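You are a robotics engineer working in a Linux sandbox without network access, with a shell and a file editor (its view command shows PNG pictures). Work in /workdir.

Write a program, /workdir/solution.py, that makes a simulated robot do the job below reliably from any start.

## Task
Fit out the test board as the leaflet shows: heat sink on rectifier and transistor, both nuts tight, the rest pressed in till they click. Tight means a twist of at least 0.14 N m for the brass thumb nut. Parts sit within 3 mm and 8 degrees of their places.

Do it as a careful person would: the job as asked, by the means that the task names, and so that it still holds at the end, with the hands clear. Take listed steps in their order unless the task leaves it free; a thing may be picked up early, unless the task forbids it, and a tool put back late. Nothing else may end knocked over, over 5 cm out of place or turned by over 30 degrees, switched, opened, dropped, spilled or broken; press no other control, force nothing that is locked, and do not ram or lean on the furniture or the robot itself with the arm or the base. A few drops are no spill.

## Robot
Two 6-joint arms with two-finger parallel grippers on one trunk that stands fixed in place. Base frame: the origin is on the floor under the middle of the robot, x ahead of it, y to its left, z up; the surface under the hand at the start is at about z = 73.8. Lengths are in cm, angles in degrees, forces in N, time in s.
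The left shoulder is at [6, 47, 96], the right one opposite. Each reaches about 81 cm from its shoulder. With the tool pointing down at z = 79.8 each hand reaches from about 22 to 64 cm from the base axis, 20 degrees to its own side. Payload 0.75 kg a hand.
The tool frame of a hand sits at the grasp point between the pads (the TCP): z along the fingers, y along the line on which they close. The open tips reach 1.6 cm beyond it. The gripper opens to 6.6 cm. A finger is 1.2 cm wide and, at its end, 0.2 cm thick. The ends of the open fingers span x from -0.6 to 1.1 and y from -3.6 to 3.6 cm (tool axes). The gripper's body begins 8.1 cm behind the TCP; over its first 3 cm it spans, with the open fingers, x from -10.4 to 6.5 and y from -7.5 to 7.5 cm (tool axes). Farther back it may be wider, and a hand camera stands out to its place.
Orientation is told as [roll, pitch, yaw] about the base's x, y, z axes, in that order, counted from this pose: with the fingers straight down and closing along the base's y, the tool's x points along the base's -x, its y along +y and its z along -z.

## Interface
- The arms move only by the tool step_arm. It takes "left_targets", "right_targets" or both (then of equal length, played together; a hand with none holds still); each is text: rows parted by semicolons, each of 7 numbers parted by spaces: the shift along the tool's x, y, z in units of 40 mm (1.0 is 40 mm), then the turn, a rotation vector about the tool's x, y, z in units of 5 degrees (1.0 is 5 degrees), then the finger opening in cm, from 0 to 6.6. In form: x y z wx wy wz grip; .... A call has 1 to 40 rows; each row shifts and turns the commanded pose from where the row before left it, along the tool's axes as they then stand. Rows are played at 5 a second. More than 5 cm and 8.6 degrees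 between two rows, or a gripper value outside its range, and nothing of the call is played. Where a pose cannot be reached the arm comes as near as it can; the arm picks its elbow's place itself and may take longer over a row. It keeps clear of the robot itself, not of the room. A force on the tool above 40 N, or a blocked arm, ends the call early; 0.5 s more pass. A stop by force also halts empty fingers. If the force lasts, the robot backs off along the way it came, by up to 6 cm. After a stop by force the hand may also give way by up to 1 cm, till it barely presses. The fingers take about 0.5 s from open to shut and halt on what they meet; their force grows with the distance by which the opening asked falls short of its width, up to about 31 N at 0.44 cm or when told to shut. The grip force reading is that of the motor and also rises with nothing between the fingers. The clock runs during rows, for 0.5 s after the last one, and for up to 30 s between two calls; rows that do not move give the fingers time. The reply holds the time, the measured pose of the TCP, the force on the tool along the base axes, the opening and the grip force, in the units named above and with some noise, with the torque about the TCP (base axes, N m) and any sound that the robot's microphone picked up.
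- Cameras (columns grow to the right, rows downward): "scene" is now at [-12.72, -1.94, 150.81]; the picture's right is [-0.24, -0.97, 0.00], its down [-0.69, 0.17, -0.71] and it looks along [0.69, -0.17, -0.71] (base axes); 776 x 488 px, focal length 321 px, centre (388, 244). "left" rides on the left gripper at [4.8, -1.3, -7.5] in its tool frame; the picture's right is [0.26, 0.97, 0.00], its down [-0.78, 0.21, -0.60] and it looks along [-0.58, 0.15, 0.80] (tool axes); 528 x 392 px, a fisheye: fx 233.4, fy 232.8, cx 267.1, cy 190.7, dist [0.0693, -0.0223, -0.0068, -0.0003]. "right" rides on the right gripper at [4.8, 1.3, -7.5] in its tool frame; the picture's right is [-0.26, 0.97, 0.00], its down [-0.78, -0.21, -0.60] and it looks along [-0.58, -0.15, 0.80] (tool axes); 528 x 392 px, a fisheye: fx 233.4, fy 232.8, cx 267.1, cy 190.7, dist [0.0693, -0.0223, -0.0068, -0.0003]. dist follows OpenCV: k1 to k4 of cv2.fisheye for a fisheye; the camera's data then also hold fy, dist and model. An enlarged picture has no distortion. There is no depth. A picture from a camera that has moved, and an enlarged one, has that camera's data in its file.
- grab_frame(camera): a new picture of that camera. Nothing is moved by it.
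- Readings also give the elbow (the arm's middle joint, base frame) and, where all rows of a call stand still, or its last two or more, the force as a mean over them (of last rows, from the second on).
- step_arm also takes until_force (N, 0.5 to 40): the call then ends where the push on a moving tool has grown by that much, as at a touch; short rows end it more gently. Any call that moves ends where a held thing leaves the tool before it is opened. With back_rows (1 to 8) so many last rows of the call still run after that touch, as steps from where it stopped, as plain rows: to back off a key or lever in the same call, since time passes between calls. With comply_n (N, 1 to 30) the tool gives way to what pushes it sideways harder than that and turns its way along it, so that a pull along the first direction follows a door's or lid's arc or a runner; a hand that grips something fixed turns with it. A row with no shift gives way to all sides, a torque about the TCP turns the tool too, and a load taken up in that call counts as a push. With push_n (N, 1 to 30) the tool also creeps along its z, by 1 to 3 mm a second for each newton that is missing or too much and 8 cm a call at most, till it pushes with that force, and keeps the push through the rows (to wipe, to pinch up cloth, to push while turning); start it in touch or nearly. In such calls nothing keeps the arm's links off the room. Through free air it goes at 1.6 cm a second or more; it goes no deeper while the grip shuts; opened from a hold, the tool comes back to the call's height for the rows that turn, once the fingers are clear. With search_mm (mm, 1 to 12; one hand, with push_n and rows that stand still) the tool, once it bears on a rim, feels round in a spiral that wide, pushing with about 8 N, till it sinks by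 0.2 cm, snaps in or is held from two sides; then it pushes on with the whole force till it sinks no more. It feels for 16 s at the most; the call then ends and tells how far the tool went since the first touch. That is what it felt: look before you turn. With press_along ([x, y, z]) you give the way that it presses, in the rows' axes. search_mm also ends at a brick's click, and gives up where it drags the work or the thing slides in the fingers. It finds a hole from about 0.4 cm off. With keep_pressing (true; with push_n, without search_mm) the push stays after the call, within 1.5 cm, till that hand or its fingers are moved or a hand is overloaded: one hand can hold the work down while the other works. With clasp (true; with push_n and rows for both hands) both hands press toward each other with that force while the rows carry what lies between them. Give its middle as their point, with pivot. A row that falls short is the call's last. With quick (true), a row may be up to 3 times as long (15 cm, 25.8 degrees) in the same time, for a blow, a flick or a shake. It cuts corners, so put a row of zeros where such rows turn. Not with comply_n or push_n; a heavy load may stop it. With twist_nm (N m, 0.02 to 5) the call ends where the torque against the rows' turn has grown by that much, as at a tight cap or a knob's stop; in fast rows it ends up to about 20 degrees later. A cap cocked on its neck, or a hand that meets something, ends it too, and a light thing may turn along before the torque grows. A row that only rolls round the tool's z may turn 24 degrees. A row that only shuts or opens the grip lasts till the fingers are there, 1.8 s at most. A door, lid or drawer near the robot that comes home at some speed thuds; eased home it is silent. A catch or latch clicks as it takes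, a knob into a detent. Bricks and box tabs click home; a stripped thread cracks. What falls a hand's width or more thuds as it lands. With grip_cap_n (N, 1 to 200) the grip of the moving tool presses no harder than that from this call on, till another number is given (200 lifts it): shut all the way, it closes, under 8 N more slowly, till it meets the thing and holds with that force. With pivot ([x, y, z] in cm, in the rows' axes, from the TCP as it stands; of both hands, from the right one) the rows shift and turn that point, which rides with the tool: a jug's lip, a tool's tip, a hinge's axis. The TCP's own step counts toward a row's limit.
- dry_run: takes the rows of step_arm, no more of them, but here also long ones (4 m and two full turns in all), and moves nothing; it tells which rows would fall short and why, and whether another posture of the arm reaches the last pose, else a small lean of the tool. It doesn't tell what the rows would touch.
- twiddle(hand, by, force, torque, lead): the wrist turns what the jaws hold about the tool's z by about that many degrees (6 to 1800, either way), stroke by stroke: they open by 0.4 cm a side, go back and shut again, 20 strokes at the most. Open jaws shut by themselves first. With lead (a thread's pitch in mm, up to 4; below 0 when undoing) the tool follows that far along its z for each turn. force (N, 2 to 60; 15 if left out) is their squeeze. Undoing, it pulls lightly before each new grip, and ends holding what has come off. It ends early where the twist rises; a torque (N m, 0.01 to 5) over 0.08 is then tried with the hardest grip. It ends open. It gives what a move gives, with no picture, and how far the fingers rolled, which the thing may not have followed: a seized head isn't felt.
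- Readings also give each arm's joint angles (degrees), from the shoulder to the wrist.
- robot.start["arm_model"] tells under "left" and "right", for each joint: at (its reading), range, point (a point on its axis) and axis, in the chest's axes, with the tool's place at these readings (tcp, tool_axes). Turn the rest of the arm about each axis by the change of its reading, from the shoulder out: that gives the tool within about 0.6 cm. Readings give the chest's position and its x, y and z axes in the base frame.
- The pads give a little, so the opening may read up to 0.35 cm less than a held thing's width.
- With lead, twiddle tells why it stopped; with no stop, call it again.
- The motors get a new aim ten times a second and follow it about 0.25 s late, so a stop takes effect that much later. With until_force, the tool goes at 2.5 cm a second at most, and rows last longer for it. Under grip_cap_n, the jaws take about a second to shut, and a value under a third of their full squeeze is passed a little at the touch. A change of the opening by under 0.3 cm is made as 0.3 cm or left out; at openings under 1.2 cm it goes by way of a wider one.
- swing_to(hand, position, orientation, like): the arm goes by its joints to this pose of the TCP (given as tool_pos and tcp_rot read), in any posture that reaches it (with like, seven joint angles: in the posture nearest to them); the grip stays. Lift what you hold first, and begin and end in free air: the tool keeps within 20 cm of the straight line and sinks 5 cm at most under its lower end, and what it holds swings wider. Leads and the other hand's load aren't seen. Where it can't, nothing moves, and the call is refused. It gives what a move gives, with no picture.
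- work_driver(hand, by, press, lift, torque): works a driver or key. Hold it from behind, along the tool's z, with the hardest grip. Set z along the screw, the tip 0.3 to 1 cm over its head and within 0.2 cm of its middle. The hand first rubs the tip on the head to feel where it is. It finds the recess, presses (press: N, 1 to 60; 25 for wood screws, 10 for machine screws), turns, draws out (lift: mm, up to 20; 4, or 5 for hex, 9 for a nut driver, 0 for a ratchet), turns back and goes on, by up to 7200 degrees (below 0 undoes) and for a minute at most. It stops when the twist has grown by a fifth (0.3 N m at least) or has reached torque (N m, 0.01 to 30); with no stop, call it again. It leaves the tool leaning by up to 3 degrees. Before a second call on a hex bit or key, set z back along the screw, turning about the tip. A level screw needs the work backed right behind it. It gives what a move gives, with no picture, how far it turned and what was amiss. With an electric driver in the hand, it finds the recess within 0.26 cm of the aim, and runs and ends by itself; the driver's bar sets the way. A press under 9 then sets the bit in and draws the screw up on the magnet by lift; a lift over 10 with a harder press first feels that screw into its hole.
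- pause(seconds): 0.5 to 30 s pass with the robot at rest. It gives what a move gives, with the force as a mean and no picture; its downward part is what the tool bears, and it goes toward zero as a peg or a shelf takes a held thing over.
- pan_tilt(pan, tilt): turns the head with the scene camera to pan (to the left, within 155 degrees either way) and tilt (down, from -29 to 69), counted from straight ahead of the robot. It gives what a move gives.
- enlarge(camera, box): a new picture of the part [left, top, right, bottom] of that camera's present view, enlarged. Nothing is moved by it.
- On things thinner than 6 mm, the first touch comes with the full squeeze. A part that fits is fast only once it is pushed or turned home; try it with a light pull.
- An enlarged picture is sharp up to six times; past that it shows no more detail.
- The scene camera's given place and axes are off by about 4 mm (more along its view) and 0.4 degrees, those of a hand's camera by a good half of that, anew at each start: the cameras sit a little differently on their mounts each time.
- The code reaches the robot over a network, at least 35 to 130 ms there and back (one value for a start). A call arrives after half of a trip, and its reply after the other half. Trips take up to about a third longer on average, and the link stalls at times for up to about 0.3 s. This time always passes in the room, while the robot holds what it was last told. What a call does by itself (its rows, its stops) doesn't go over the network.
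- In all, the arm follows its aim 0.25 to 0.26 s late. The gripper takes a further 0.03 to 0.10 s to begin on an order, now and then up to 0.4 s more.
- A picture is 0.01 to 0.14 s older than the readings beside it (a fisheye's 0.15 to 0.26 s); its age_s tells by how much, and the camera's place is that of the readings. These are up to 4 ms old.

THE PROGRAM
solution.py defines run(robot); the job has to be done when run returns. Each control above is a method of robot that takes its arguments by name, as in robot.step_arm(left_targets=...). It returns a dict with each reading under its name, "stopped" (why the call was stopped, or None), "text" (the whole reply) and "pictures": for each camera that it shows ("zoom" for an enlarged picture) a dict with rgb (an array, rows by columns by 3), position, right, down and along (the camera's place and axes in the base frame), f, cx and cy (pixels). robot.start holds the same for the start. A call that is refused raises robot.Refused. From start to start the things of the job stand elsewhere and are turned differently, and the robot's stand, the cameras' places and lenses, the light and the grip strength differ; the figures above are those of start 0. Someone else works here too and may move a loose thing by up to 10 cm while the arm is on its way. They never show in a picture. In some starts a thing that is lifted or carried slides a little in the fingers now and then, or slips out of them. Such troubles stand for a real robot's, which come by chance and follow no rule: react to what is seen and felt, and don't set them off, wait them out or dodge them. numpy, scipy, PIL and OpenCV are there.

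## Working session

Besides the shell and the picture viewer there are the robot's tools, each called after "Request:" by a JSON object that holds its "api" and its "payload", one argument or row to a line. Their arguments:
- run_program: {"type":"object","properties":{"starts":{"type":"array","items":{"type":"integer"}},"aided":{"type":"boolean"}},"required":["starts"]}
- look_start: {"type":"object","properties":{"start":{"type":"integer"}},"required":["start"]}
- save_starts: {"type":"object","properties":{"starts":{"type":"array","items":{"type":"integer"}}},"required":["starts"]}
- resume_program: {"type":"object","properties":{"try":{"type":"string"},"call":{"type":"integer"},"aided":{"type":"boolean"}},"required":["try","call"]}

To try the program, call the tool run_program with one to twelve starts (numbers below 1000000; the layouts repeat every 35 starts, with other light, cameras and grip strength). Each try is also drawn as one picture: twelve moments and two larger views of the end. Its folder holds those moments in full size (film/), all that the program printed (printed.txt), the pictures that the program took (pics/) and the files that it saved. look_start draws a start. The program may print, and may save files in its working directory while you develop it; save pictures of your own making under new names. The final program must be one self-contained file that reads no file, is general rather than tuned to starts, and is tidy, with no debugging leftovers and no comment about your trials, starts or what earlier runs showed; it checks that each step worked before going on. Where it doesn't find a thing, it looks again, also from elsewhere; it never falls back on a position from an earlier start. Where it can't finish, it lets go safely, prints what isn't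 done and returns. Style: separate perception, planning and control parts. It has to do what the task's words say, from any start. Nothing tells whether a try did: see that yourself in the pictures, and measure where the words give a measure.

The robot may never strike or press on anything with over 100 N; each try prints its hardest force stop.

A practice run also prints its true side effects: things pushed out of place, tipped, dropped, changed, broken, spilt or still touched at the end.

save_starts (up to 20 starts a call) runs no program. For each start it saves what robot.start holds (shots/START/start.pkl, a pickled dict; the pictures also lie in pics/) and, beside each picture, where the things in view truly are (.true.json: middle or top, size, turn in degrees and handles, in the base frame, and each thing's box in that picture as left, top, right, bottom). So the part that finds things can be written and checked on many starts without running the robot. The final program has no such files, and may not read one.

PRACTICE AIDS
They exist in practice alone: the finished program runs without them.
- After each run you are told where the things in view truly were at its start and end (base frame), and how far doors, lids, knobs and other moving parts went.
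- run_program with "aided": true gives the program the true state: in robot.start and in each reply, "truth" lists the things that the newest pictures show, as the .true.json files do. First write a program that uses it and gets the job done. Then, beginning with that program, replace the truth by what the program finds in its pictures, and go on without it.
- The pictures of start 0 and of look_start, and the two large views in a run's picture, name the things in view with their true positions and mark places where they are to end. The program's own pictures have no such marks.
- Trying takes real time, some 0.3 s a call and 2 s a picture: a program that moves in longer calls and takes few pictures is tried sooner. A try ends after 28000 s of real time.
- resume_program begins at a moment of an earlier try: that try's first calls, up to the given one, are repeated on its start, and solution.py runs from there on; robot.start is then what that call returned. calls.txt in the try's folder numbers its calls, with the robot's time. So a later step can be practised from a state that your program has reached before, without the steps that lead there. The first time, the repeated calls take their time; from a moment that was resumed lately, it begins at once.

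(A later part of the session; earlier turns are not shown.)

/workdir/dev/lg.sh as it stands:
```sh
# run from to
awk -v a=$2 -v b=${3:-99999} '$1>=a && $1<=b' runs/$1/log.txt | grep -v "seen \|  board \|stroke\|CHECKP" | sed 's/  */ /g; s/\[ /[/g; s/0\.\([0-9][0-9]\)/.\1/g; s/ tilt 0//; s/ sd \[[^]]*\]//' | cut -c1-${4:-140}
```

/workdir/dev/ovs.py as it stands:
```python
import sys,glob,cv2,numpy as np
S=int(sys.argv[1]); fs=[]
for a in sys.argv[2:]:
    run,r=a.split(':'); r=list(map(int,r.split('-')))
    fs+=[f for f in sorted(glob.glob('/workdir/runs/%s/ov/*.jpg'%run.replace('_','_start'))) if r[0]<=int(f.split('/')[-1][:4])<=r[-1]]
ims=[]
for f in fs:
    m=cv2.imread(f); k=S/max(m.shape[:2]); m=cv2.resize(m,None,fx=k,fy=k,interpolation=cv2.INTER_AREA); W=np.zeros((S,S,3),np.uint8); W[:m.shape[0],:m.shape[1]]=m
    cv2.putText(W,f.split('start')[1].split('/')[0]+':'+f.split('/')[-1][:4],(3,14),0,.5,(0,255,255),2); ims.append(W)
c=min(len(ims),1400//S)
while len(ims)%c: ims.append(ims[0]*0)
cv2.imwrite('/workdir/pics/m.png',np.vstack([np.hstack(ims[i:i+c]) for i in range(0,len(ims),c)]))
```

Request:
{"api": "run_program", "payload": {
  "starts": [474,459,457,400],
  "aided": true
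}}

```text
start 474: the program ran to its end; ended at 1167 s after 517 calls; force stops 0; side effects: none; picture: runs/049_start474/film.png
truly, at the start (base frame, cm): bridge rectifier middle [25.7, -11.3, 74.4], turned 39.0 degrees; power transistor middle [26.8, -0.2, 74.4], turned 90.0 degrees; long heat sink middle [30.6, 12.2, 75.0], turned -86.0 degrees; choke coil middle [37.3, -13.7, 74.7], turned 20.0 degrees; black box capacitor middle [33.9, -21.3, 74.6], turned -23.0 degrees; black box capacitor middle [40.9, 31.9, 75.1], turned -64.0 degrees; grey box capacitor middle [44.9, -17.2, 74.9], turned 98.0 degrees; small transformer middle [25.9, -29.7, 74.8], turned -178.0 degrees; yellow box capacitor middle [33.5, -4.1, 74.4], turned 176.0 degrees; plug-in relay middle [40.6, -27.8, 74.8], turned -101.0 degrees; blue can capacitor middle [32.0, 2.0, 74.6], turned 128.0 degrees; blue can capacitor middle [34.2, -7.9, 74.6], turned 172.0 degrees; purple can capacitor middle [40.8, 38.6, 74.4], turned -16.0 degrees; fuse carrier middle [43.5, -33.1, 74.1], turned 27.0 degrees; control card middle [26.8, -21.9, 74.2], turned -48.0 degrees; round buzzer middle [43.4, -12.4, 74.5], turned -111.0 degrees
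truly, at the end (base frame, cm): bridge rectifier middle [49.3, 15.6, 76.2], turned 90.0 degrees; power transistor middle [49.3, 11.2, 76.2], turned -90.0 degrees; long heat sink middle [49.2, 13.2, 78.0], turned 90.0 degrees; choke coil middle [37.3, -13.7, 74.7], turned 20.0 degrees; black box capacitor middle [33.9, -21.3, 74.6], turned -23.0 degrees; black box capacitor middle [40.9, 31.9, 75.1], turned -64.0 degrees; grey box capacitor middle [44.9, -17.2, 74.9], turned 98.0 degrees; small transformer middle [25.9, -29.7, 74.8], turned -178.0 degrees; yellow box capacitor middle [33.5, -4.1, 74.4], turned 176.0 degrees; plug-in relay middle [40.6, -27.8, 74.8], turned -101.0 degrees; blue can capacitor middle [32.0, 2.0, 74.6], turned 128.0 degrees; blue can capacitor middle [34.2, -7.9, 74.6], turned 172.0 degrees; purple can capacitor middle [40.8, 38.6, 74.4], turned -16.0 degrees; fuse carrier middle [43.5, -33.1, 74.1], turned 27.0 degrees; control card middle [26.8, -21.9, 74.2], turned -48.0 degrees; round buzzer middle [43.4, -12.4, 74.5], turned -111.0 degrees
rectifier A1 A2 A2 B2 B2 B2 C1 C1 C2 D1 D2 D2
transistor A1 A2 A3 B1 B1 B2 C1 C1 C4 D1 D1 D1
heat sink A1 A1 A4 B1 B1 B1 C1 C1 C1 D1 D1 D3

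start 459: the program ran to its end; ended at 2402 s after 886 calls; force stops 0; side effects: none; picture: runs/049_start459/film.png
truly, at the start (base frame, cm): bridge rectifier middle [53.4, -21.8, 74.4], turned -138.0 degrees; power transistor middle [49.4, 30.9, 74.4], turned -62.0 degrees; long heat sink middle [41.6, 2.1, 75.0], turned -85.0 degrees; choke coil middle [54.6, -28.6, 74.7], turned -17.0 degrees; black box capacitor middle [39.8, -32.5, 74.6], turned 48.0 degrees; black box capacitor middle [42.5, 32.8, 74.6], turned 69.0 degrees; grey box capacitor middle [49.8, -15.2, 74.9], turned 178.0 degrees; small transformer middle [54.8, -34.7, 74.8], turned 165.0 degrees; yellow box capacitor middle [37.2, 11.9, 74.4], turned 26.0 degrees; plug-in relay middle [40.9, -12.7, 74.8], turned -96.0 degrees; blue can capacitor middle [40.6, -8.8, 74.6], turned -110.0 degrees; blue can capacitor middle [35.6, -7.0, 74.6], turned 52.0 degrees; purple can capacitor middle [38.1, 27.2, 74.4], turned -14.0 degrees; fuse carrier middle [45.0, -22.5, 74.4], turned -170.0 degrees; control card middle [46.0, -33.8, 74.1], turned 108.0 degrees; round buzzer middle [44.6, -10.0, 74.5], turned -96.0 degrees
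truly, at the end (base frame, cm): bridge rectifier middle [59.3, 10.5, 76.2], turned 180.0 degrees; power transistor middle [59.3, 6.1, 76.2], turned -90.0 degrees; long heat sink middle [59.3, 8.2, 78.0], turned -90.0 degrees; choke coil middle [54.6, -28.6, 74.7], turned -17.0 degrees; black box capacitor middle [39.8, -32.5, 74.6], turned 48.0 degrees; black box capacitor middle [42.5, 32.8, 74.6], turned 69.0 degrees; grey box capacitor middle [49.8, -15.2, 74.9], turned 178.0 degrees; small transformer middle [54.8, -34.7, 74.8], turned 165.0 degrees; yellow box capacitor middle [37.2, 11.9, 74.4], turned 26.0 degrees; plug-in relay middle [40.9, -12.7, 74.8], turned -96.0 degrees; blue can capacitor middle [40.6, -8.8, 74.6], turned -110.0 degrees; blue can capacitor middle [35.6, -7.0, 74.6], turned 52.0 degrees; purple can capacitor middle [38.1, 27.2, 74.4], turned -14.0 degrees; fuse carrier middle [45.0, -22.5, 74.4], turned -170.0 degrees; control card middle [46.0, -33.8, 74.1], turned 108.0 degrees; round buzzer middle [44.6, -10.0, 74.5], turned -96.0 degrees
rectifier A1 A1 A1 B1 B1 B1 C1 C1 C1 D1 D1 D1
transistor AX AX AX BX BX BX CX CX CX DX DX DX
Trouble: the transistor didn't go into its place
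Trouble: the transistor didn't go into its place
heat sink A1 A1 A1 B1 B1 B1 C1 C1 C1 D1 D1 D1

start 457: the program ran to its end; ended at 1725 s after 716 calls; force stops 0; side effects: none; picture: runs/049_start457/film.png
truly, at the start (base frame, cm): bridge rectifier middle [53.3, -15.2, 74.4], turned -22.0 degrees; power transistor middle [56.1, 18.7, 74.4], turned 55.0 degrees; long heat sink middle [43.4, 1.7, 75.0], turned -92.0 degrees; choke coil middle [46.9, -29.6, 74.7], turned 81.0 degrees; black box capacitor middle [45.0, -9.3, 74.6], turned -147.0 degrees; black box capacitor middle [50.1, 19.1, 74.6], turned -174.0 degrees; grey box capacitor middle [39.4, -20.2, 74.9], turned 69.0 degrees; small transformer middle [55.8, -40.9, 74.8], turned 51.0 degrees; yellow box capacitor middle [47.7, 12.7, 74.4], turned 16.0 degrees; plug-in relay middle [62.1, -18.6, 74.8], turned -44.0 degrees; blue can capacitor middle [44.8, 19.9, 74.6], turned 113.0 degrees; blue can capacitor middle [51.5, -46.6, 74.3], turned -150.0 degrees; purple can capacitor middle [44.9, 25.1, 74.4], turned 133.0 degrees; fuse carrier middle [44.0, -37.8, 74.4], turned 123.0 degrees; control card middle [48.6, -22.4, 74.2], turned -1.0 degrees; round buzzer middle [56.5, -33.5, 74.5], turned 24.0 degrees
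truly, at the end (base frame, cm): bridge rectifier middle [64.3, 5.6, 76.2], turned -1.0 degrees; power transistor middle [64.3, 1.2, 76.2], turned 90.0 degrees; long heat sink middle [64.2, 3.2, 78.0], turned -90.0 degrees; choke coil middle [46.9, -29.6, 74.7], turned 81.0 degrees; black box capacitor middle [45.0, -9.3, 74.6], turned -147.0 degrees; black box capacitor middle [50.1, 19.1, 74.6], turned -174.0 degrees; grey box capacitor middle [39.4, -20.2, 74.9], turned 69.0 degrees; small transformer middle [55.8, -40.9, 74.8], turned 51.0 degrees; yellow box capacitor middle [47.7, 12.7, 74.4], turned 16.0 degrees; plug-in relay middle [62.1, -18.6, 74.8], turned -44.0 degrees; blue can capacitor middle [44.8, 19.9, 74.6], turned 113.0 degrees; blue can capacitor middle [51.5, -46.6, 74.3], turned -150.0 degrees; purple can capacitor middle [44.9, 25.1, 74.4], turned 133.0 degrees; fuse carrier middle [44.0, -37.8, 74.4], turned 123.0 degrees; control card middle [48.6, -22.4, 74.2], turned -1.0 degrees; round buzzer middle [56.5, -33.5, 74.5], turned 24.0 degrees
transistor A1 A1 A2 B1 B1 B3 C1 C1 C1 D1 D2 D4
rectifier A2 A5 A9 B1 B3 B7 C3 C4 C7 D4 D4 D7
Trouble: the rectifier isn't seen in its place
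Trouble: the rectifier didn't go into its place
heat sink A1 A1 A1 B1 B1 B1 C1 C1 C1 D1 D1 D1

start 400: the program ran to its end; ended at 1771 s after 786 calls; force stops 0; side effects: none; picture: runs/049_start400/film.png
truly, at the start (base frame, cm): bridge rectifier middle [52.6, -17.5, 74.4], turned 84.0 degrees; power transistor middle [41.5, 25.8, 74.4], turned -107.0 degrees; long heat sink middle [44.0, 3.5, 75.0], turned -69.0 degrees; choke coil middle [60.7, -14.1, 74.7], turned 158.0 degrees; black box capacitor middle [44.5, -9.1, 74.6], turned 21.0 degrees; black box capacitor middle [57.4, 13.7, 74.6], turned 14.0 degrees; grey box capacitor middle [59.7, -25.5, 74.9], turned 34.0 degrees; small transformer middle [45.3, -13.9, 75.1], turned 92.0 degrees; yellow box capacitor middle [50.8, 14.6, 74.4], turned 83.0 degrees; plug-in relay middle [48.6, -23.6, 74.8], turned -62.0 degrees; blue can capacitor middle [45.8, 20.4, 74.6], turned -39.0 degrees; blue can capacitor middle [42.0, -18.8, 74.6], turned 35.0 degrees; purple can capacitor middle [41.0, 21.4, 74.4], turned -168.0 degrees; fuse carrier middle [43.1, -38.8, 74.3], turned 154.0 degrees; control card middle [53.4, -43.1, 73.9], turned 160.0 degrees; round buzzer middle [54.1, -30.6, 74.5], turned -135.0 degrees
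truly, at the end (base frame, cm): bridge rectifier middle [64.3, 5.6, 76.2], turned 90.0 degrees; power transistor middle [64.3, 1.2, 76.2], turned -90.0 degrees; long heat sink middle [64.3, 3.1, 78.0], turned -90.0 degrees; choke coil middle [60.7, -14.1, 74.7], turned 158.0 degrees; black box capacitor middle [44.5, -9.1, 74.6], turned 21.0 degrees; black box capacitor middle [57.4, 13.7, 74.6], turned 14.0 degrees; grey box capacitor middle [59.7, -25.5, 74.9], turned 34.0 degrees; small transformer middle [45.3, -13.9, 75.1], turned 92.0 degrees; yellow box capacitor middle [50.8, 14.6, 74.4], turned 83.0 degrees; plug-in relay middle [48.6, -23.6, 74.8], turned -62.0 degrees; blue can capacitor middle [45.8, 20.4, 74.6], turned -39.0 degrees; blue can capacitor middle [42.0, -18.8, 74.6], turned 35.0 degrees; purple can capacitor middle [41.0, 21.4, 74.4], turned -168.0 degrees; fuse carrier middle [43.1, -38.8, 74.3], turned 154.0 degrees; control card middle [53.4, -43.1, 73.9], turned 160.0 degrees; round buzzer middle [54.1, -30.6, 74.5], turned -135.0 degrees
transistor A1 B3 C1 D8
Trouble: the transistor has turned in the fingers
transistor A1 B1 C1 D1 A4 B1 C1 D1
Trouble: the transistor has turned in the fingers
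transistor A1 A1 A1 B1 B1 B1 C1 C1 C1! D1 D1 D1
Trouble: the rectifier isn't where it was seen
rectifier A10 A4 A7 B1 B1 B1 C1 C1 C2 D1 D4 D4
heat sink A1 A3 A3 B1 B1 B1 C1 C1 C3! D1 D1 D8!
```

```bash
cd /workdir && grep -n "plan trans\|MISHAP\|would coll" runs/049_start459/log.txt | awk '!s[$2$3]++ || /plan|MISHAP/' | cut -c1-130; n=$(grep "plan trans" runs/049_start459/log.txt | head -1 | cut -d' ' -f1); bash dev/lg.sh 049_start459 $n $((n+32)) 130; python3 dev/ovs.py 460 049_459:$((n+2))-$((n+13))
```

```text
167:195 plan transistor left final cost 2.4 w 3.6 lean 35 35 room 22 10
625:640 MISHAP the transistor didn't go into its place ['advance', 'bring', '<lambda>', 'lay', 'lay', 'set_in', 'feel_way_in']
657:662 plan transistor left final cost 2.6 w 3.6 lean 35 35 room 17 9
664:669 would collide or not reach
699:701 MISHAP the transistor didn't go into its place ['advance', 'bring', '<lambda>', 'lay', 'set_in', 'feel_way_in']
731:722 plan transistor left final cost 3.4 w 3.6 lean 30 30 room 18 8
195 examine transistor merit .72 sup .93 sure 1.0 [-.29 -.05 -.11] back .00 .48
195 flat .93 tilt 1.8 False true [-9.90 24.70 -1.76] yaw -62
195 plan transistor left final cost 2.4 w 3.6 lean 35 35 room 22 10
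197 examine transistor merit .76 sup .99 sure 1.0 [.08 .04 -.03] back .94 
197 flat .99 tilt 1.9 False true [-9.90 24.70 -1.76] yaw -62
199 arrive [-.03 .03 -.06] [-.06 .14 -.28]
200 width 8.0 3.55 3.6 7.6
201 width 200.0 3.48 3.6 32.5
203 in hand [.12 -.01 -.06 -.00 -.23 -.10] sup .99 len 8.7
205 in hand [.08 -.01 -.08 .03 -.24 -.18] sup .98 len 8.5
206 on board transistor [-.01 .04 .04 -.17 -.01 -.04] sup .99 len 8.7 true [.00 -.30 1.44] yaw -90
207 rim [.00 -.45] -> [.07 -.11] z -.25 true [.00 -.50 .44] yaw -90
208 rim [.00 -.45] -> [.18 .09] z -.24 true [.10 -.30 .44] yaw -89
209 peck [.00 .00] -> [.13 .07] drop .03 true [.10 .10 .34] yaw -90 tilt 1
210 peck [.00 -.04] -> [-.02 -.23] drop .04 true [-.10 -.20 .34] yaw -90 tilt 1
211 peck [.00 .00] -> [-.01 -.06] drop .05 true [.00 .00 .34] yaw -90
212 peck [-.04 .04] -> [-.03 -.05] drop .07 true [-.10 .00 .34] yaw -90 tilt 1
213 peck [-.04 .08] -> [.03 .17] drop .00 true [.00 .20 .44] yaw -90 tilt 1
214 peck [.12 -.08] -> [.11 -.08] drop .06 true [.10 .00 .34] yaw -90 tilt 1
216 in hand [.08 -.01 -.08 .01 -.26 -.09] sup .98 len 8.5
217 on board transistor [.01 -.01 .19 -.30 -.08 .07] sup .99 len 8.6 true [.00 .00 1.44] yaw -90 tilt 1
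218 rim [.01 -.45] -> [.04 -.12] z -.08 true [.00 -.60 .44] yaw -90 tilt 1
219 peck [.00 .00] -> [.04 .13] drop .04 true [.00 .10 .34] yaw -90 tilt 1
220 peck [.00 -.04] -> [.06 -.14] drop .04 true [.10 -.20 .34] yaw -90 tilt 1
221 peck [-.04 .00] -> [-.05 -.00] drop .07 true [.00 .00 .34] yaw -90 tilt 1
222 peck [.04 .00] -> [.17 -.04] drop .08 true [.20 -.10 .34] yaw -90 tilt 1
223 peck [-.08 .00] -> [-.12 -.19] drop .03 true [-.10 -.20 .44] yaw -90 tilt 1
224 peck [-.08 .04] -> [-.14 -.12] drop .07 true [-.10 -.10 .34] yaw -90 tilt 1
224 TRIAL transistor AX true [-.10 -.10 .34] yaw -90 tilt 1
227 in hand [.07 -.00 -.01 .03 .06 -.25] sup .97 len 8.6
```

View /workdir/pics/m.png

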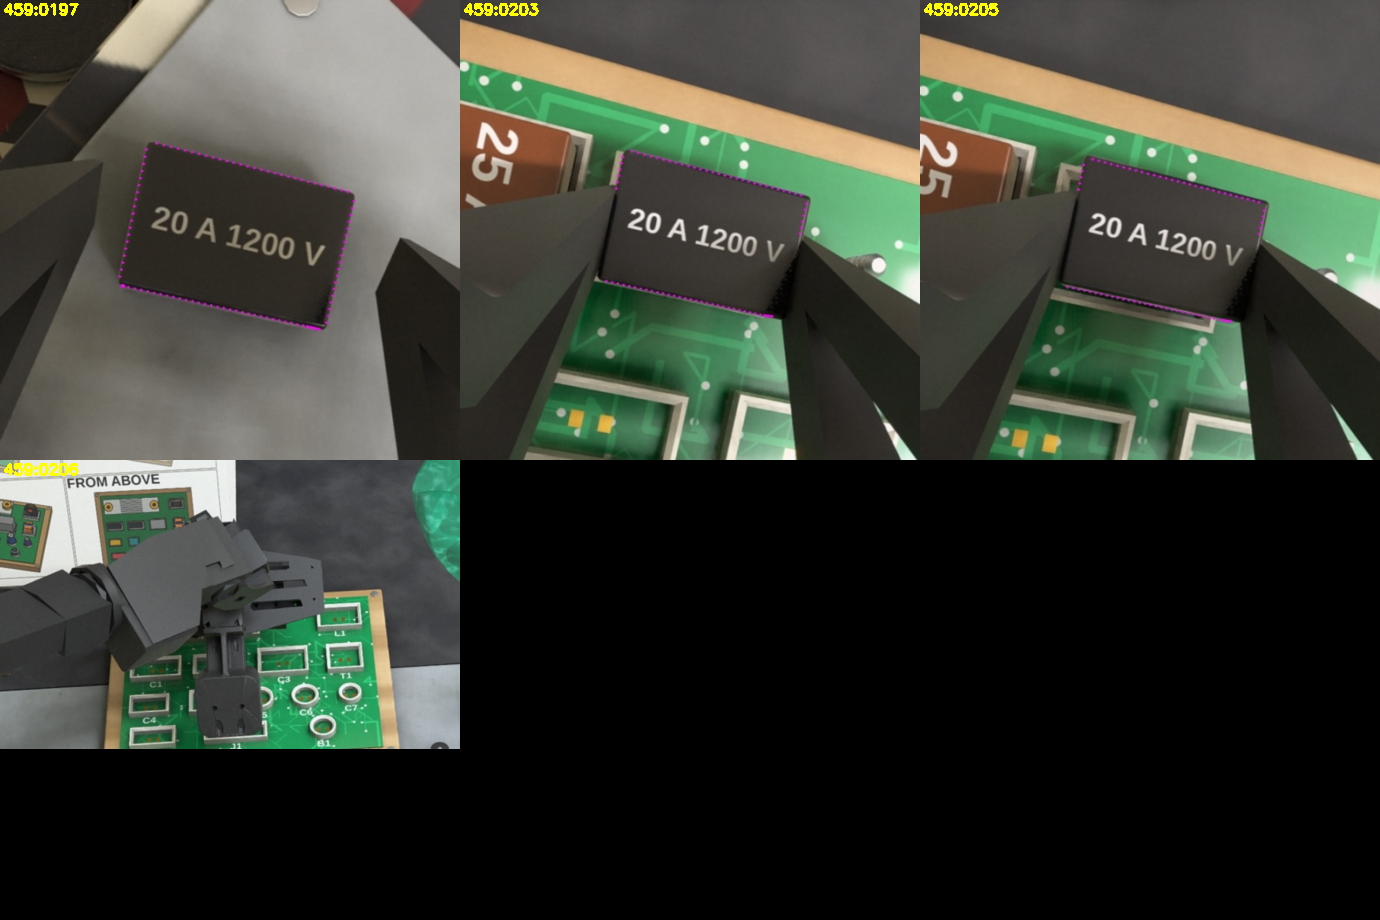

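```bash
cd /workdir && ls && wc -l src/* && cat dev/mk.sh dev/final.sh && cat dev/x3.py | head -120
```

```text
__pycache__
dev
final.py
old
pics
runs
shots
solution.py
src
src_040
src_042
src_044
src_045
src_047
start0
    95 src/a_geom.py
   114 src/b_shape.py
   327 src/c_models.py
   198 src/d_view.py
   117 src/e_kin.py
   121 src/f_rig.py
   257 src/g_find.py
   331 src/g_scene.py
   437 src/h_plan.py
   158 src/j_arm.py
   465 src/k_skills.py
   163 src/m_job.py
  2783 total
#!/bin/bash
cd /workdir; cat src/*.py dev/harness.py $1 > solution.py; python3 -m py_compile solution.py
#!/bin/bash
cd /workdir; python3 - <<'P'
import glob,re
parts=[''.join(l for l in open(f) if not l.rstrip().endswith('#DEV')).strip('\n') for f in sorted(glob.glob('src/*.py'))]
open('final.py','w').write('\n\n\n'.join(parts)+'\n')
P
python3 -m py_compile final.py
def feel_way_in(self, place, goal):
    hold, arm = self.hold, self.hold.arm
    seat = self.rig.board @ goal
    self.carry(seat, place.entry + 1.6)
    enough = min(0.33, 0.75 * place.entry); G.pecks=0
    for _ in range(2):
        arm.follow(arm.line(shifted(arm.tool, UP * 0.3), hold.tool_for(seat, place.entry + 0.6)))
        hold.follow()
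        fit = self.scene.see_over_board(hold)
        frame = hold.part.pose @ inverse(fit.pose)
        seat = frame @ goal
        hunch = Hunch(frame[:3, :3] @ fit.covariance[:3, :3] @ frame[:3, :3].T, unit(hold.part.centre - apply(arm.tool, CAMERA_PLACES[arm.hand])))
        rim, drift = self.touch_rim(seat, place.entry)
        hunch.add_height(rim - place.entry + 0.04)
        for count in range(6):
            aim = hunch.best_aim(); G.pecks+=1
            above = shifted(seat, aim - drift)
            off = self.lower(above, rim + 0.4, rim - 0.12, self.TOUCH) + aim - drift
            note(" peck", aim[:2], "->", off[:2], "drop %.2f" % (rim - off[2]), truth(hold.part, place))
            push = self.NUDGE if place.fixing == CLICKED else self.TOUCH
            v=G.var
            if v=='A' and 0.08 < rim - off[2] < enough or v!='A' and rim-off[2]<enough:
                if v=='A': arm.bear_down(arm.line(hold.tool_for(above, rim - 0.45), step=0.15), push)
                else:
                    r,dep,f={'B':(0.12,0.3,2.5),'C':(0.22,0.3,2.5),'D':(0.22,0.12,1.0)}[v]
                    mid=hold.tool_for(shifted(seat,(aim+off*(1,1,0))/2),rim-dep)
                    ring=[shifted(mid,r*min(1,(i+2)/10)*np.array([math.cos(i*math.pi/4),math.sin(i*math.pi/4),0])) for i in range(16)]
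                    arm.bear_down(arm.chain.posture(np.array(ring+[mid])),push,kept=f)
                hold.follow()
                off = difference(hold.part.pose, seat)[:3]
                note("  on", v, off[:2], "drop %.2f" % (rim - off[2]), truth(hold.part, place))
                enough = max(0.2, enough - 0.04 * (count > 0))
            if rim - off[2] > enough:
                return shifted(seat, off * (1, 1, 0) + UP * (rim - place.entry))
            hunch.add_miss(off)
            rim = min(max(rim, off[2] - 0.1), place.entry + 0.3)
            drift += (off - aim) * (1, 1, 0) / (count + 3) * (v=='A')
    raise Mishap(f"the {hold.part.kind.name} didn't go into its place")
Worker.feel_way_in=feel_way_in
_lay=Worker.lay
def lay(self,place,goal):
    out=[]
    for v in 'ABCD'*3:
        G.var=v
        try:
            seat=self.feel_way_in(place,goal); z=self.sink(seat,self.TOUCH); r='%s%d%s'%(v,G.pecks,'!'*int(z>0.22))
        except Slip: raise
        except Mishap as e:
            r=v+'X'
            if 'slipped' in str(e) or 'turned' in str(e) or 'stopped' in str(e): print(place.kind.name,*out); raise
        note('TRIAL',place.kind.name,r,truth(self.hold.part)); out.append(r); self.hold.arm.rise(place.entry+1.0)
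    print(place.kind.name,*sorted(out)); G.var='C'; G.done=getattr(G,'done',set())|{place}
    _lay(self,place,goal)
Worker.lay=lambda s,p,g:(_lay if p in getattr(G,'done',()) else lay)(s,p,g)
def run(robot):
    G.max_mishaps=3; G.var='A'; G.stop=lambda job:sum(bool(p.place) for p in job.scene.parts)>=3
    try:
        job=begin(robot); job.build()
    except Enough as e: pass
    except Exception as e:
        import traceback; print(traceback.format_exc()[-400:])
```

```bash
cd /workdir && cat src/c_models.py
```

```text
# =============================================================================================
# Models: the gripper, the parts and the board
# =============================================================================================

TIP = np.array([0.28, 0.0, 1.6])
TIP_HALF_WIDTH = 0.44
FULL_OPENING = 6.6
CAMERA_PLACES = {"left": (4.77, -1.27, -7.5), "right": (4.77, 1.27, -7.5)}


def prism(sections):
    """Solid through rectangles, each given as (z, x from, x to, y from, y to)."""
    return Solid([(x, y, z) for z, x0, x1, y0, y1 in sections for x in (x0, x1) for y in (y0, y1)])


def finger(side):
    """A shut finger in the tool frame: blade, knuckle and carriage."""
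    end, waist = (1.6, -0.16, 0.72, 0.0, 0.18), (-4.1, -2.4, 2.0, 0.5, 2.4)
    pieces = ([end, waist], [waist, (-5.2, -2.9, 3.1, 0.6, 2.6), (-6.5, -2.9, 3.1, 0.7, 2.6)],
              [(-6.5, -2.1, 2.1, 0.7, 2.6), (-8.3, -2.1, 2.1, 0.7, 2.6)])
    return [prism([(z, x0, x1, side * y0, side * y1) for z, x0, x1, y0, y1 in piece]) for piece in pieces]


FINGERS = {side: finger(side) for side in (-1, 1)}
PALM = [prism([(-8.1, -2.2, 2.2, -7.6, 7.6), (-11.0, -2.2, 2.2, -7.6, 7.6)]),
        prism([(-11.0, -3.0, 3.0, -3.0, 3.0), (-23.0, -3.0, 3.0, -3.0, 3.0)]),
        prism([(-9.5, -10.4, -5.0, -2.4, 2.4), (-11.7, -11.3, -2.0, -2.4, 2.4), (-14.0, -8.5, -2.0, -2.4, 2.4)])]
LENS = prism([(-7.0, 4.6, 5.8, -2.3, 2.3), (-8.2, 2.0, 6.6, -2.6, 2.6), (-9.4, 2.0, 6.0, -2.6, 2.6)])

BLACK, GREY, BROWN = (45, 45, 45), (180, 180, 180), (150, 80, 45)
BRASS, ORANGE, YELLOW = (200, 140, 25), (240, 145, 45), (250, 215, 50)
PURPLE, BLUE, TEAL, RED = (136, 65, 180), (55, 110, 210), (50, 180, 178), (230, 65, 55)
SPOTS = np.array(list(itertools.product((-0.62, 0.0, 0.62), repeat=3)))


class Kind:
    """A kind of part, with its origin in the middle of its foot, z up and x along its length.

    folds tells how many turns about z leave it the same (0: any). Each grip gives the point midway
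    between two spots that can be pinched, the way from there to one of them, how much it is shunned and,
    unless the spots are flat, the direction in which they are straight. telltale is a shape that shows only
    if the part is the other way up.
    """

    def __init__(self, name, size, solids, folds, grips, drawn=None, lines=(), telltale=None):
        self.name, self.size, self.solids, self.folds = name, np.array(size, float), solids, folds
        self.telltale = telltale
        self.shape = Shape(drawn or solids, lines, 0.2 if drawn else 0.12)
        self.coarse = Shape(drawn or solids, lines, 0.45 if drawn else 0.25)
        self.colour = max(solids, key=lambda solid: (solid.colour != BLACK, solid.hull.volume)).colour
        self.lid = name.endswith("can")
        self.with_lid = Shape(solids, ring_lines(0.8 * size[0], UP * size[2])) if self.lid else self.shape
        self.marked = len(solids) == 1
        self.bleed = {BLACK: 0.2, GREY: 0.0}.get(self.colour, 0.7)
        self.spots = [solid.middle + (solid.corners.max(0) - solid.middle) * SPOTS for solid in solids]
        self.corners = np.vstack([solid.corners for solid in solids])
        self.middle, self.span = UP * size[2] / 2, norm(size)
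        self.grips = grips + [(self.middle, self.middle, 0.8)]
        count = folds or 24
        self.alike = np.array([pose(turn("z", 360 * i / count)) for i in range(count)])
        self.upended = pose(turn("x", 180), 2 * self.middle)

    def nearest_like(self, T, other):
        """Of the poses that look the same as T, the one turned most like another."""
        relative = T[:3, :3].T @ other[:3, :3]
        angle = math.degrees(math.atan2(relative[1, 0] - relative[0, 1], relative[0, 0] + relative[1, 1]))
        step = 360 / self.folds if self.folds else 1e-3
        return T @ pose(turn("z", round(angle / step) * step))

    def levelled(self, T):
        """A round part's pose spun about its axis till its x is level."""
        return T if self.folds else T @ pose(turn("z", math.degrees(math.atan2(-T[2, 0], T[2, 1]))))

    def coloured_spots(self, eye):
        """Colour of each solid, with those spots inside it that no solid of another colour hides."""
        for solid, spots in zip(self.solids, self.spots):
            for other in self.solids:
                if other.colour != solid.colour:
                    spots = spots[~other.hides(spots, eye)]
            yield solid.colour, spots


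def ring_lines(diameter, at):
    """A circle that shows on a level face."""
    ring = circle(diameter, 16)
    return [(a + at, b + at, unit(UP - 0.17 * unit(a + b)), unit(UP + 0.17 * unit(a + b)), PLAIN)
            for a, b in zip(ring, np.roll(ring, -1, 0))]


def hole_lines(diameter, at):
    rim = circle(diameter, 12)
    return [(a + at, b + at, UP, -unit(a + b), PLAIN) for a, b in zip(rim, np.roll(rim, -1, 0))]


def heat_sink():
    plate = block((13.4, 3.6, 0.4), UP * 0.2, GREY)
    fins = [block((5.0, 0.22, 2.1), (0, y, 1.45), GREY) for y in np.linspace(-1.7, 1.7, 8)]
    holes = hole_lines(0.6, (-5.6, 0, 0.4)) + hole_lines(0.6, (5.6, 0, 0.4))
    return Kind("heat sink", (13.4, 3.6, 2.5), [plate, block((5.0, 3.6, 2.1), UP * 1.45, GREY)], 2,
                box_grips(1.3, 5.0, 3.6), [plate] + fins, holes)


def box_grips(height, length, width, cost=0.0):
    """Grips on a box's faces, and on opposite upright edges."""
    at, x, y = UP * height, length / 2, width / 2
    return [(at, (x, 0, 0), cost), (at, (0, y, 0), cost), (at, (x - 0.03, y - 0.03, 0), cost + 1.4, UP),
            (at, (x - 0.03, 0.03 - y, 0), cost + 1.4, UP)]


def box_kind(name, size, colour, height, folds=2, more_grips=()):
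    return Kind(name, size, [block(size, UP * size[2] / 2, colour, 0.08)], folds,
                box_grips(height, *size[:2]) + list(more_grips))


def flat_kind(name, size, colour, folds):
    """A low box that needs no push, so it may also be held high up and near one side."""
    x, y = size[0] / 2, size[1] / 2
    aside = [grip for k in (-1, 1) for inset, cost in ((0.55, 0.5), (0.3, 1.0))
             for grip in (((0, k * (y - inset), 1.0), (x, 0, 0), cost), ((k * (x - inset), 0, 1.0), (0, y, 0), cost))]
    return box_kind(name, size, colour, 0.8, folds, box_grips(1.05, *size[:2], 0.3) + aside)


def can_kind(name, diameter, height, colour, grip_height):
    return Kind(name, (diameter, diameter, height), [drum(diameter, height, UP * height / 2, colour, radius=0.05)], 0,
                [(UP * grip_height, (diameter / 2, 0, 0), 0.0, UP)])


KINDS = {kind.name: kind for kind in (
    flat_kind("rectifier", (2.8, 2.8, 1.2), BROWN, 4),
    flat_kind("transistor", (3.6, 2.4, 1.2), BLACK, 2),
    heat_sink(),
    Kind("nut", (2.1, 2.1, 1.2), [drum(2.08, 0.85, UP * 0.775, BRASS), drum(1.3, 0.4, UP * 0.2, BRASS)], 0,
         [(UP * 0.78, (1.05, 0, 0), 0.0, UP), (UP * 0.98, (1.05, 0, 0), 0.6, UP)],
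         telltale=Shape([drum(1.3, 0.35, UP * 1.375, BRASS)])),
    Kind("transformer", (2.4, 2.2, 2.6), [block((2.4, 2.2, 0.8), UP * 0.4, BLACK, 0.05),
                                          block((2.44, 0.84, 1.8), UP * 1.7, BLACK, 0.03),
                                          block((1.68, 2.2, 1.56), UP * 1.6, ORANGE, 0.3)], 2,
         [(UP * 1.6, (1.2, 0, 0), 0.0), (UP * 1.55, (0, 1.1, 0), 0.1)]),
    box_kind("grey capacitor", (3.6, 2.2, 3.0), GREY, 1.7),
    box_kind("black capacitor", (3.6, 1.6, 2.6), BLACK, 1.55),
    Kind("choke", (3.2, 2.0, 3.8), [block((3.2, 2.0, 0.8), UP * 0.4, BLACK, 0.1),
                                    drum(2.8, 1.42, UP * 2.3, ORANGE, "y", 0.15)], 2,
         [(UP * 2.3, (1.5, 0, 0), 0.1, np.eye(3)[1]), (UP * 3.0, (0, 0.75, 0), 0.3)]
         + [(UP * 2.3, (1.47, y, 0), 1.6, np.zeros(3)) for y in (-0.72, 0.72)]),
    can_kind("purple can", 1.25, 2.1, PURPLE, 1.3),
    can_kind("blue can", 1.6, 2.6, BLUE, 1.5),
    box_kind("relay", (2.1, 1.7, 2.0), TEAL, 1.3),
    box_kind("yellow capacitor", (2.6, 1.3, 2.1), YELLOW, 1.3),
    can_kind("buzzer", 1.5, 1.5, BLACK, 1.05),
    Kind("control card", (4.4, 1.0, 3.4), [block((4.4, 1.0, 0.79), UP * 0.395, BLUE),
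                                           block((4.4, 0.19, 2.6), UP * 2.09, BLUE),
                                           block((2.2, 0.2, 0.9), (0, -0.195, 2.06), BLACK),
                                           block((2.2, 0.2, 0.9), (0, 0.195, 2.06), BLACK)], 2,
         [(UP * 1.25, (2.2, 0, 0), 0.0), (UP * 2.1, (0, 0.295, 0), 0.6), (UP * 0.5, (2.2, 0, 0), 0.7)]),
    box_kind("fuse carrier", (3.0, 1.2, 1.8), RED, 1.2),
)}

# What the leaflet shows: the number of the step, the kind of part, its place on the board, and how it is fixed.
LAID, SCREWED, CLICKED = "laid", "screwed", "clicked"
LEAFLET = (
    (2, "rectifier", (-5.4, 6.0, 0.0), LAID),
    (2, "transistor", (-1.0, 6.0, 0.0), LAID),
    (3, "heat sink", (-3.0, 6.0, 1.2), LAID),
    (4, "nut", (-8.6, 6.0, 1.6), SCREWED),
    (4, "nut", (2.6, 6.0, 1.6), SCREWED),
    (5, "choke", (8.0, 6.0, 0.0), CLICKED),
    (5, "transformer", (8.2, 1.2, 0.0), CLICKED),
    (5, "grey capacitor", (3.0, 1.2, 0.0), CLICKED),
    (5, "black capacitor", (-2.4, 1.2, 0.0), CLICKED),
    (5, "black capacitor", (-7.6, 1.2, 0.0), CLICKED),
    (6, "purple can", (8.4, -2.8, 0.0), CLICKED),
    (6, "blue can", (4.7, -2.8, 0.0), CLICKED),
    (6, "blue can", (1.0, -2.8, 0.0), CLICKED),
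    (6, "relay", (-3.4, -2.8, 0.0), CLICKED),
    (6, "yellow capacitor", (-8.0, -2.8, 0.0), CLICKED),
    (7, "buzzer", (6.0, -6.2, 0.0), CLICKED),
    (7, "control card", (-1.0, -6.2, 0.0), CLICKED),
    (7, "fuse carrier", (-7.6, -6.2, 0.0), CLICKED),
)
TABLE_HEIGHT, FLOOR_GUESS = 73.8, 73.72
BOARD_HEIGHT = 75.56
BOARD_FRAME = (23.6, 19.1)
WALL, STUD_DIAMETER, STUD_HEIGHT = 0.32, 0.5, 2.6
PITCH, FLUTES, FIRST_THREAD = 0.08, 16, 0.53


class Place:
    """Where a part belongs, in the board's frame: x to the right, y to the back, z up from its face."""

    def __init__(self, step, name, at, fixing):
        self.step, self.kind, self.at, self.fixing = step, KINDS[name], np.array(at), fixing
        self.pose = pose(None, at)
        self.wall_height = 0.0 if at[2] else 0.36 if fixing == LAID else 0.59
        self.entry = self.wall_height or STUD_HEIGHT - at[2]

    def ways_to_leave(self):
        """The poses in which the part may be let go there, each with how much it is shunned.

        A part that is only laid in its socket drops into line from a small turn, or with one end still raised.
        """
        if self.fixing == LAID and self.wall_height:
            half = self.kind.size[0] / 2
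            return [(pose(turn("z", yaw) @ turn("y", roll), self.at + UP * half * abs(math.radians(roll))),
                     0.5 * abs(yaw) + 0.3 * abs(roll)) for yaw in (0, -1.5, 1.5) for roll in (0, -3, 3, -5.5, 5.5)]
        return [(shifted(self.pose, UP * FIRST_THREAD * (self.fixing == SCREWED)), 0.0)]

    def ways_to_sit(self, like):
        """The part's seated pose that is turned most like another, and then those in which it isn't right down."""
        seated = self.kind.nearest_like(self.pose, like)
        ways = [seated] + [shifted(seated, UP * FIRST_THREAD)] * (self.fixing == SCREWED)
        for side in np.vstack([np.eye(3)[:2], -np.eye(3)[:2]]) if self.wall_height else ():
            length = np.abs(side) @ self.kind.size
            ways += turned(shifted(seated, 0.25 * side), self.at - side * length / 2, np.cross(side, UP),
                           [math.degrees(self.wall_height / length)])
        return ways

    def rim(self, out, height):
        """Corners of the part's outline, widened by out, at a height over the board."""
        size = self.kind.size
        if self.kind.folds == 0:
            corners = circle(size[0] + 2 * out, 24)
        else:
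            corners = np.array([[-1, -1, 0], [1, -1, 0], [1, 1, 0], [-1, 1, 0]]) * (size / 2 + out)
        return corners + self.at + UP * height

    def wall_lines(self):
        """Outer top edges of the socket's white wall."""
        corners = self.rim(WALL, self.wall_height)
        return [(a, b, UP, unit(np.cross(b - a, UP)), GRADED) for a, b in zip(corners, np.roll(corners, -1, 0))]

    def wall(self):
        return Solid(np.vstack([self.rim(WALL, 0.0), self.rim(WALL, self.wall_height)]))


PLACES = list(itertools.starmap(Place, LEAFLET))
SOCKETS = [place for place in PLACES if place.wall_height]
BOARD_SHAPE = Shape([], [line for place in SOCKETS for line in place.wall_lines()], 0.2)


class Part:
    """A part and its pose when last seen, with the close views of it there and how sure it is which end is its top."""

    def __init__(self, kind, T, sureness=0.0):
        self.kind, self.pose, self.sureness = kind, T, sureness
        self.views, self.support, self.leaning = [], 0.0, False
        self.place = None

    @property
    def well_known(self):
        """Whether one view fitted very well or two agreed, and it is clear which end is its top."""
        return len(self.views) > (self.support < 0.85) and self.sureness >= 0.9

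    def sits_at(self, T, highest):
        miss = difference(self.kind.nearest_like(self.pose, T), T)
        return norm(miss[:2]) < 0.3 and -0.3 < miss[2] < highest and norm(miss[3:]) < 6

    @property
    def centre(self):
        return apply(self.pose, self.kind.middle)

    @property
    def corners(self):
        return apply(self.pose, self.kind.corners)


def standing(kind, rot):
    """The pose of a part, turned so, that touches a level top at z = 0 with its middle over the origin."""
    middle = rot @ kind.middle
    return pose(rot, (-middle[0], -middle[1], -(kind.corners @ rot[2]).min()))


def usual(kind, rest):
    """Whether a way to rest is upright or about the lowest."""
    return rest[2, 2] > 0.9 or rest[2, 2] > -0.9 and apply(rest - RESTS[kind][0], kind.middle)[2] < 0.06


def resting_poses(kind):
    """The ways a part can rest on a level top, lowest first."""
    hull = Solid(kind.corners)
    ways = {}
    for down in (-UP, (0, 1, 0), (0, -1, 0), UP, (1, 0, 0), (-1, 0, 0)):
        towards = hull.planes[:, :3] @ down
        facing = hull.planes[towards > 0.9]
        normal = facing[np.argmax((facing[:, :3] @ kind.middle + facing[:, 3]) / (facing[:, :3] @ down)), :3]
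        normal = np.array(down, float) if kind.folds == 0 else normal
        if any(angle_between(T[:3, :3] @ normal, other) < 10 for other in ways for T in kind.alike):
            continue
        ways[tuple(normal)] = standing(kind, Rotation.align_vectors([-UP], [normal])[0].as_matrix())
    return sorted(ways.values(), key=lambda T: round(apply(T, kind.middle)[2], 1))


def ways_to_lie(kind):
    """Resting poses at all headings, without those that would look the same, and whether each is a usual one."""
    count = 12 * math.ceil(norm(kind.size[:2]) / 1.9)
    ways = {}
    for rest, heading in itertools.product(RESTS[kind], np.arange(count) * 360 / count):
        T = pose(turn("z", heading)) @ rest
        looks = [np.r_[corners.mean(0), np.cov(corners.T).ravel(), (corners[:, :2] ** 4).mean() * (kind.folds > 0)]
                 for corners in (apply(T, solid.corners) for solid in kind.solids)]
        ways.setdefault(tuple(np.round(np.ravel(looks) + 1e-6, 3)), (T, usual(kind, rest)))
    return list(ways.values())


def laid_flat(kind, T):
    """A pose turned about the part's middle into the nearest way to rest on a level top."""
    T = kind.levelled(T)
    up = max(((rest @ alike)[2, :3] for rest in RESTS[kind] for alike in kind.alike), key=lambda up: up @ T[2, :3])
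    rot = Rotation.align_vectors([UP], [T[:3, :3] @ up])[0].as_matrix() @ T[:3, :3]
    return pose(rot, apply(T, kind.middle) - rot @ kind.middle)


RESTS = {kind: resting_poses(kind) for kind in KINDS.values()}
WAYS_TO_LIE = {kind: ways_to_lie(kind) for kind in KINDS.values()}
STUDS = [place.at * (1, 1, 0) for place in PLACES if place.fixing == SCREWED]
BOARD_BODIES = ([block((*BOARD_FRAME, 2.0), -UP)] + [place.wall() for place in SOCKETS]
                + [drum(STUD_DIAMETER, STUD_HEIGHT, at + UP * STUD_HEIGHT / 2) for at in STUDS])
MAT_SPOTS = np.array([(x, y, TABLE_HEIGHT - BOARD_HEIGHT)
                      for x in np.arange(-18, 18.1, 0.5) for y in np.arange(-15, -1, 0.5)
                      if abs(x) > 13 and y > -9 or abs(x) < 15 and y < -11])
DECK_FRONT, DECK_HEIGHT = 18.6, 85.2
PEDESTAL_FRONT, PEDESTAL_SIDE, PEDESTAL_HEIGHT = 15.0, 37.0, 92.0
TABLE_FRONT, TABLE_LEFT = -21.0, 29.0
BAG = [block((length, 13.0 - front, 2 * height), (37.5, 6.5 + front / 2, TABLE_HEIGHT - BOARD_HEIGHT))
       for length, front, height in ((22.0, 6.6, 1.5), (33.0, 8.3, 3.5), (41.0, 11.0, 5.0))]
CLUTTER_BEHIND, CLUTTER_SLOPE, CLUTTER_HEIGHT = 12.5, 1.7, 104.0
```

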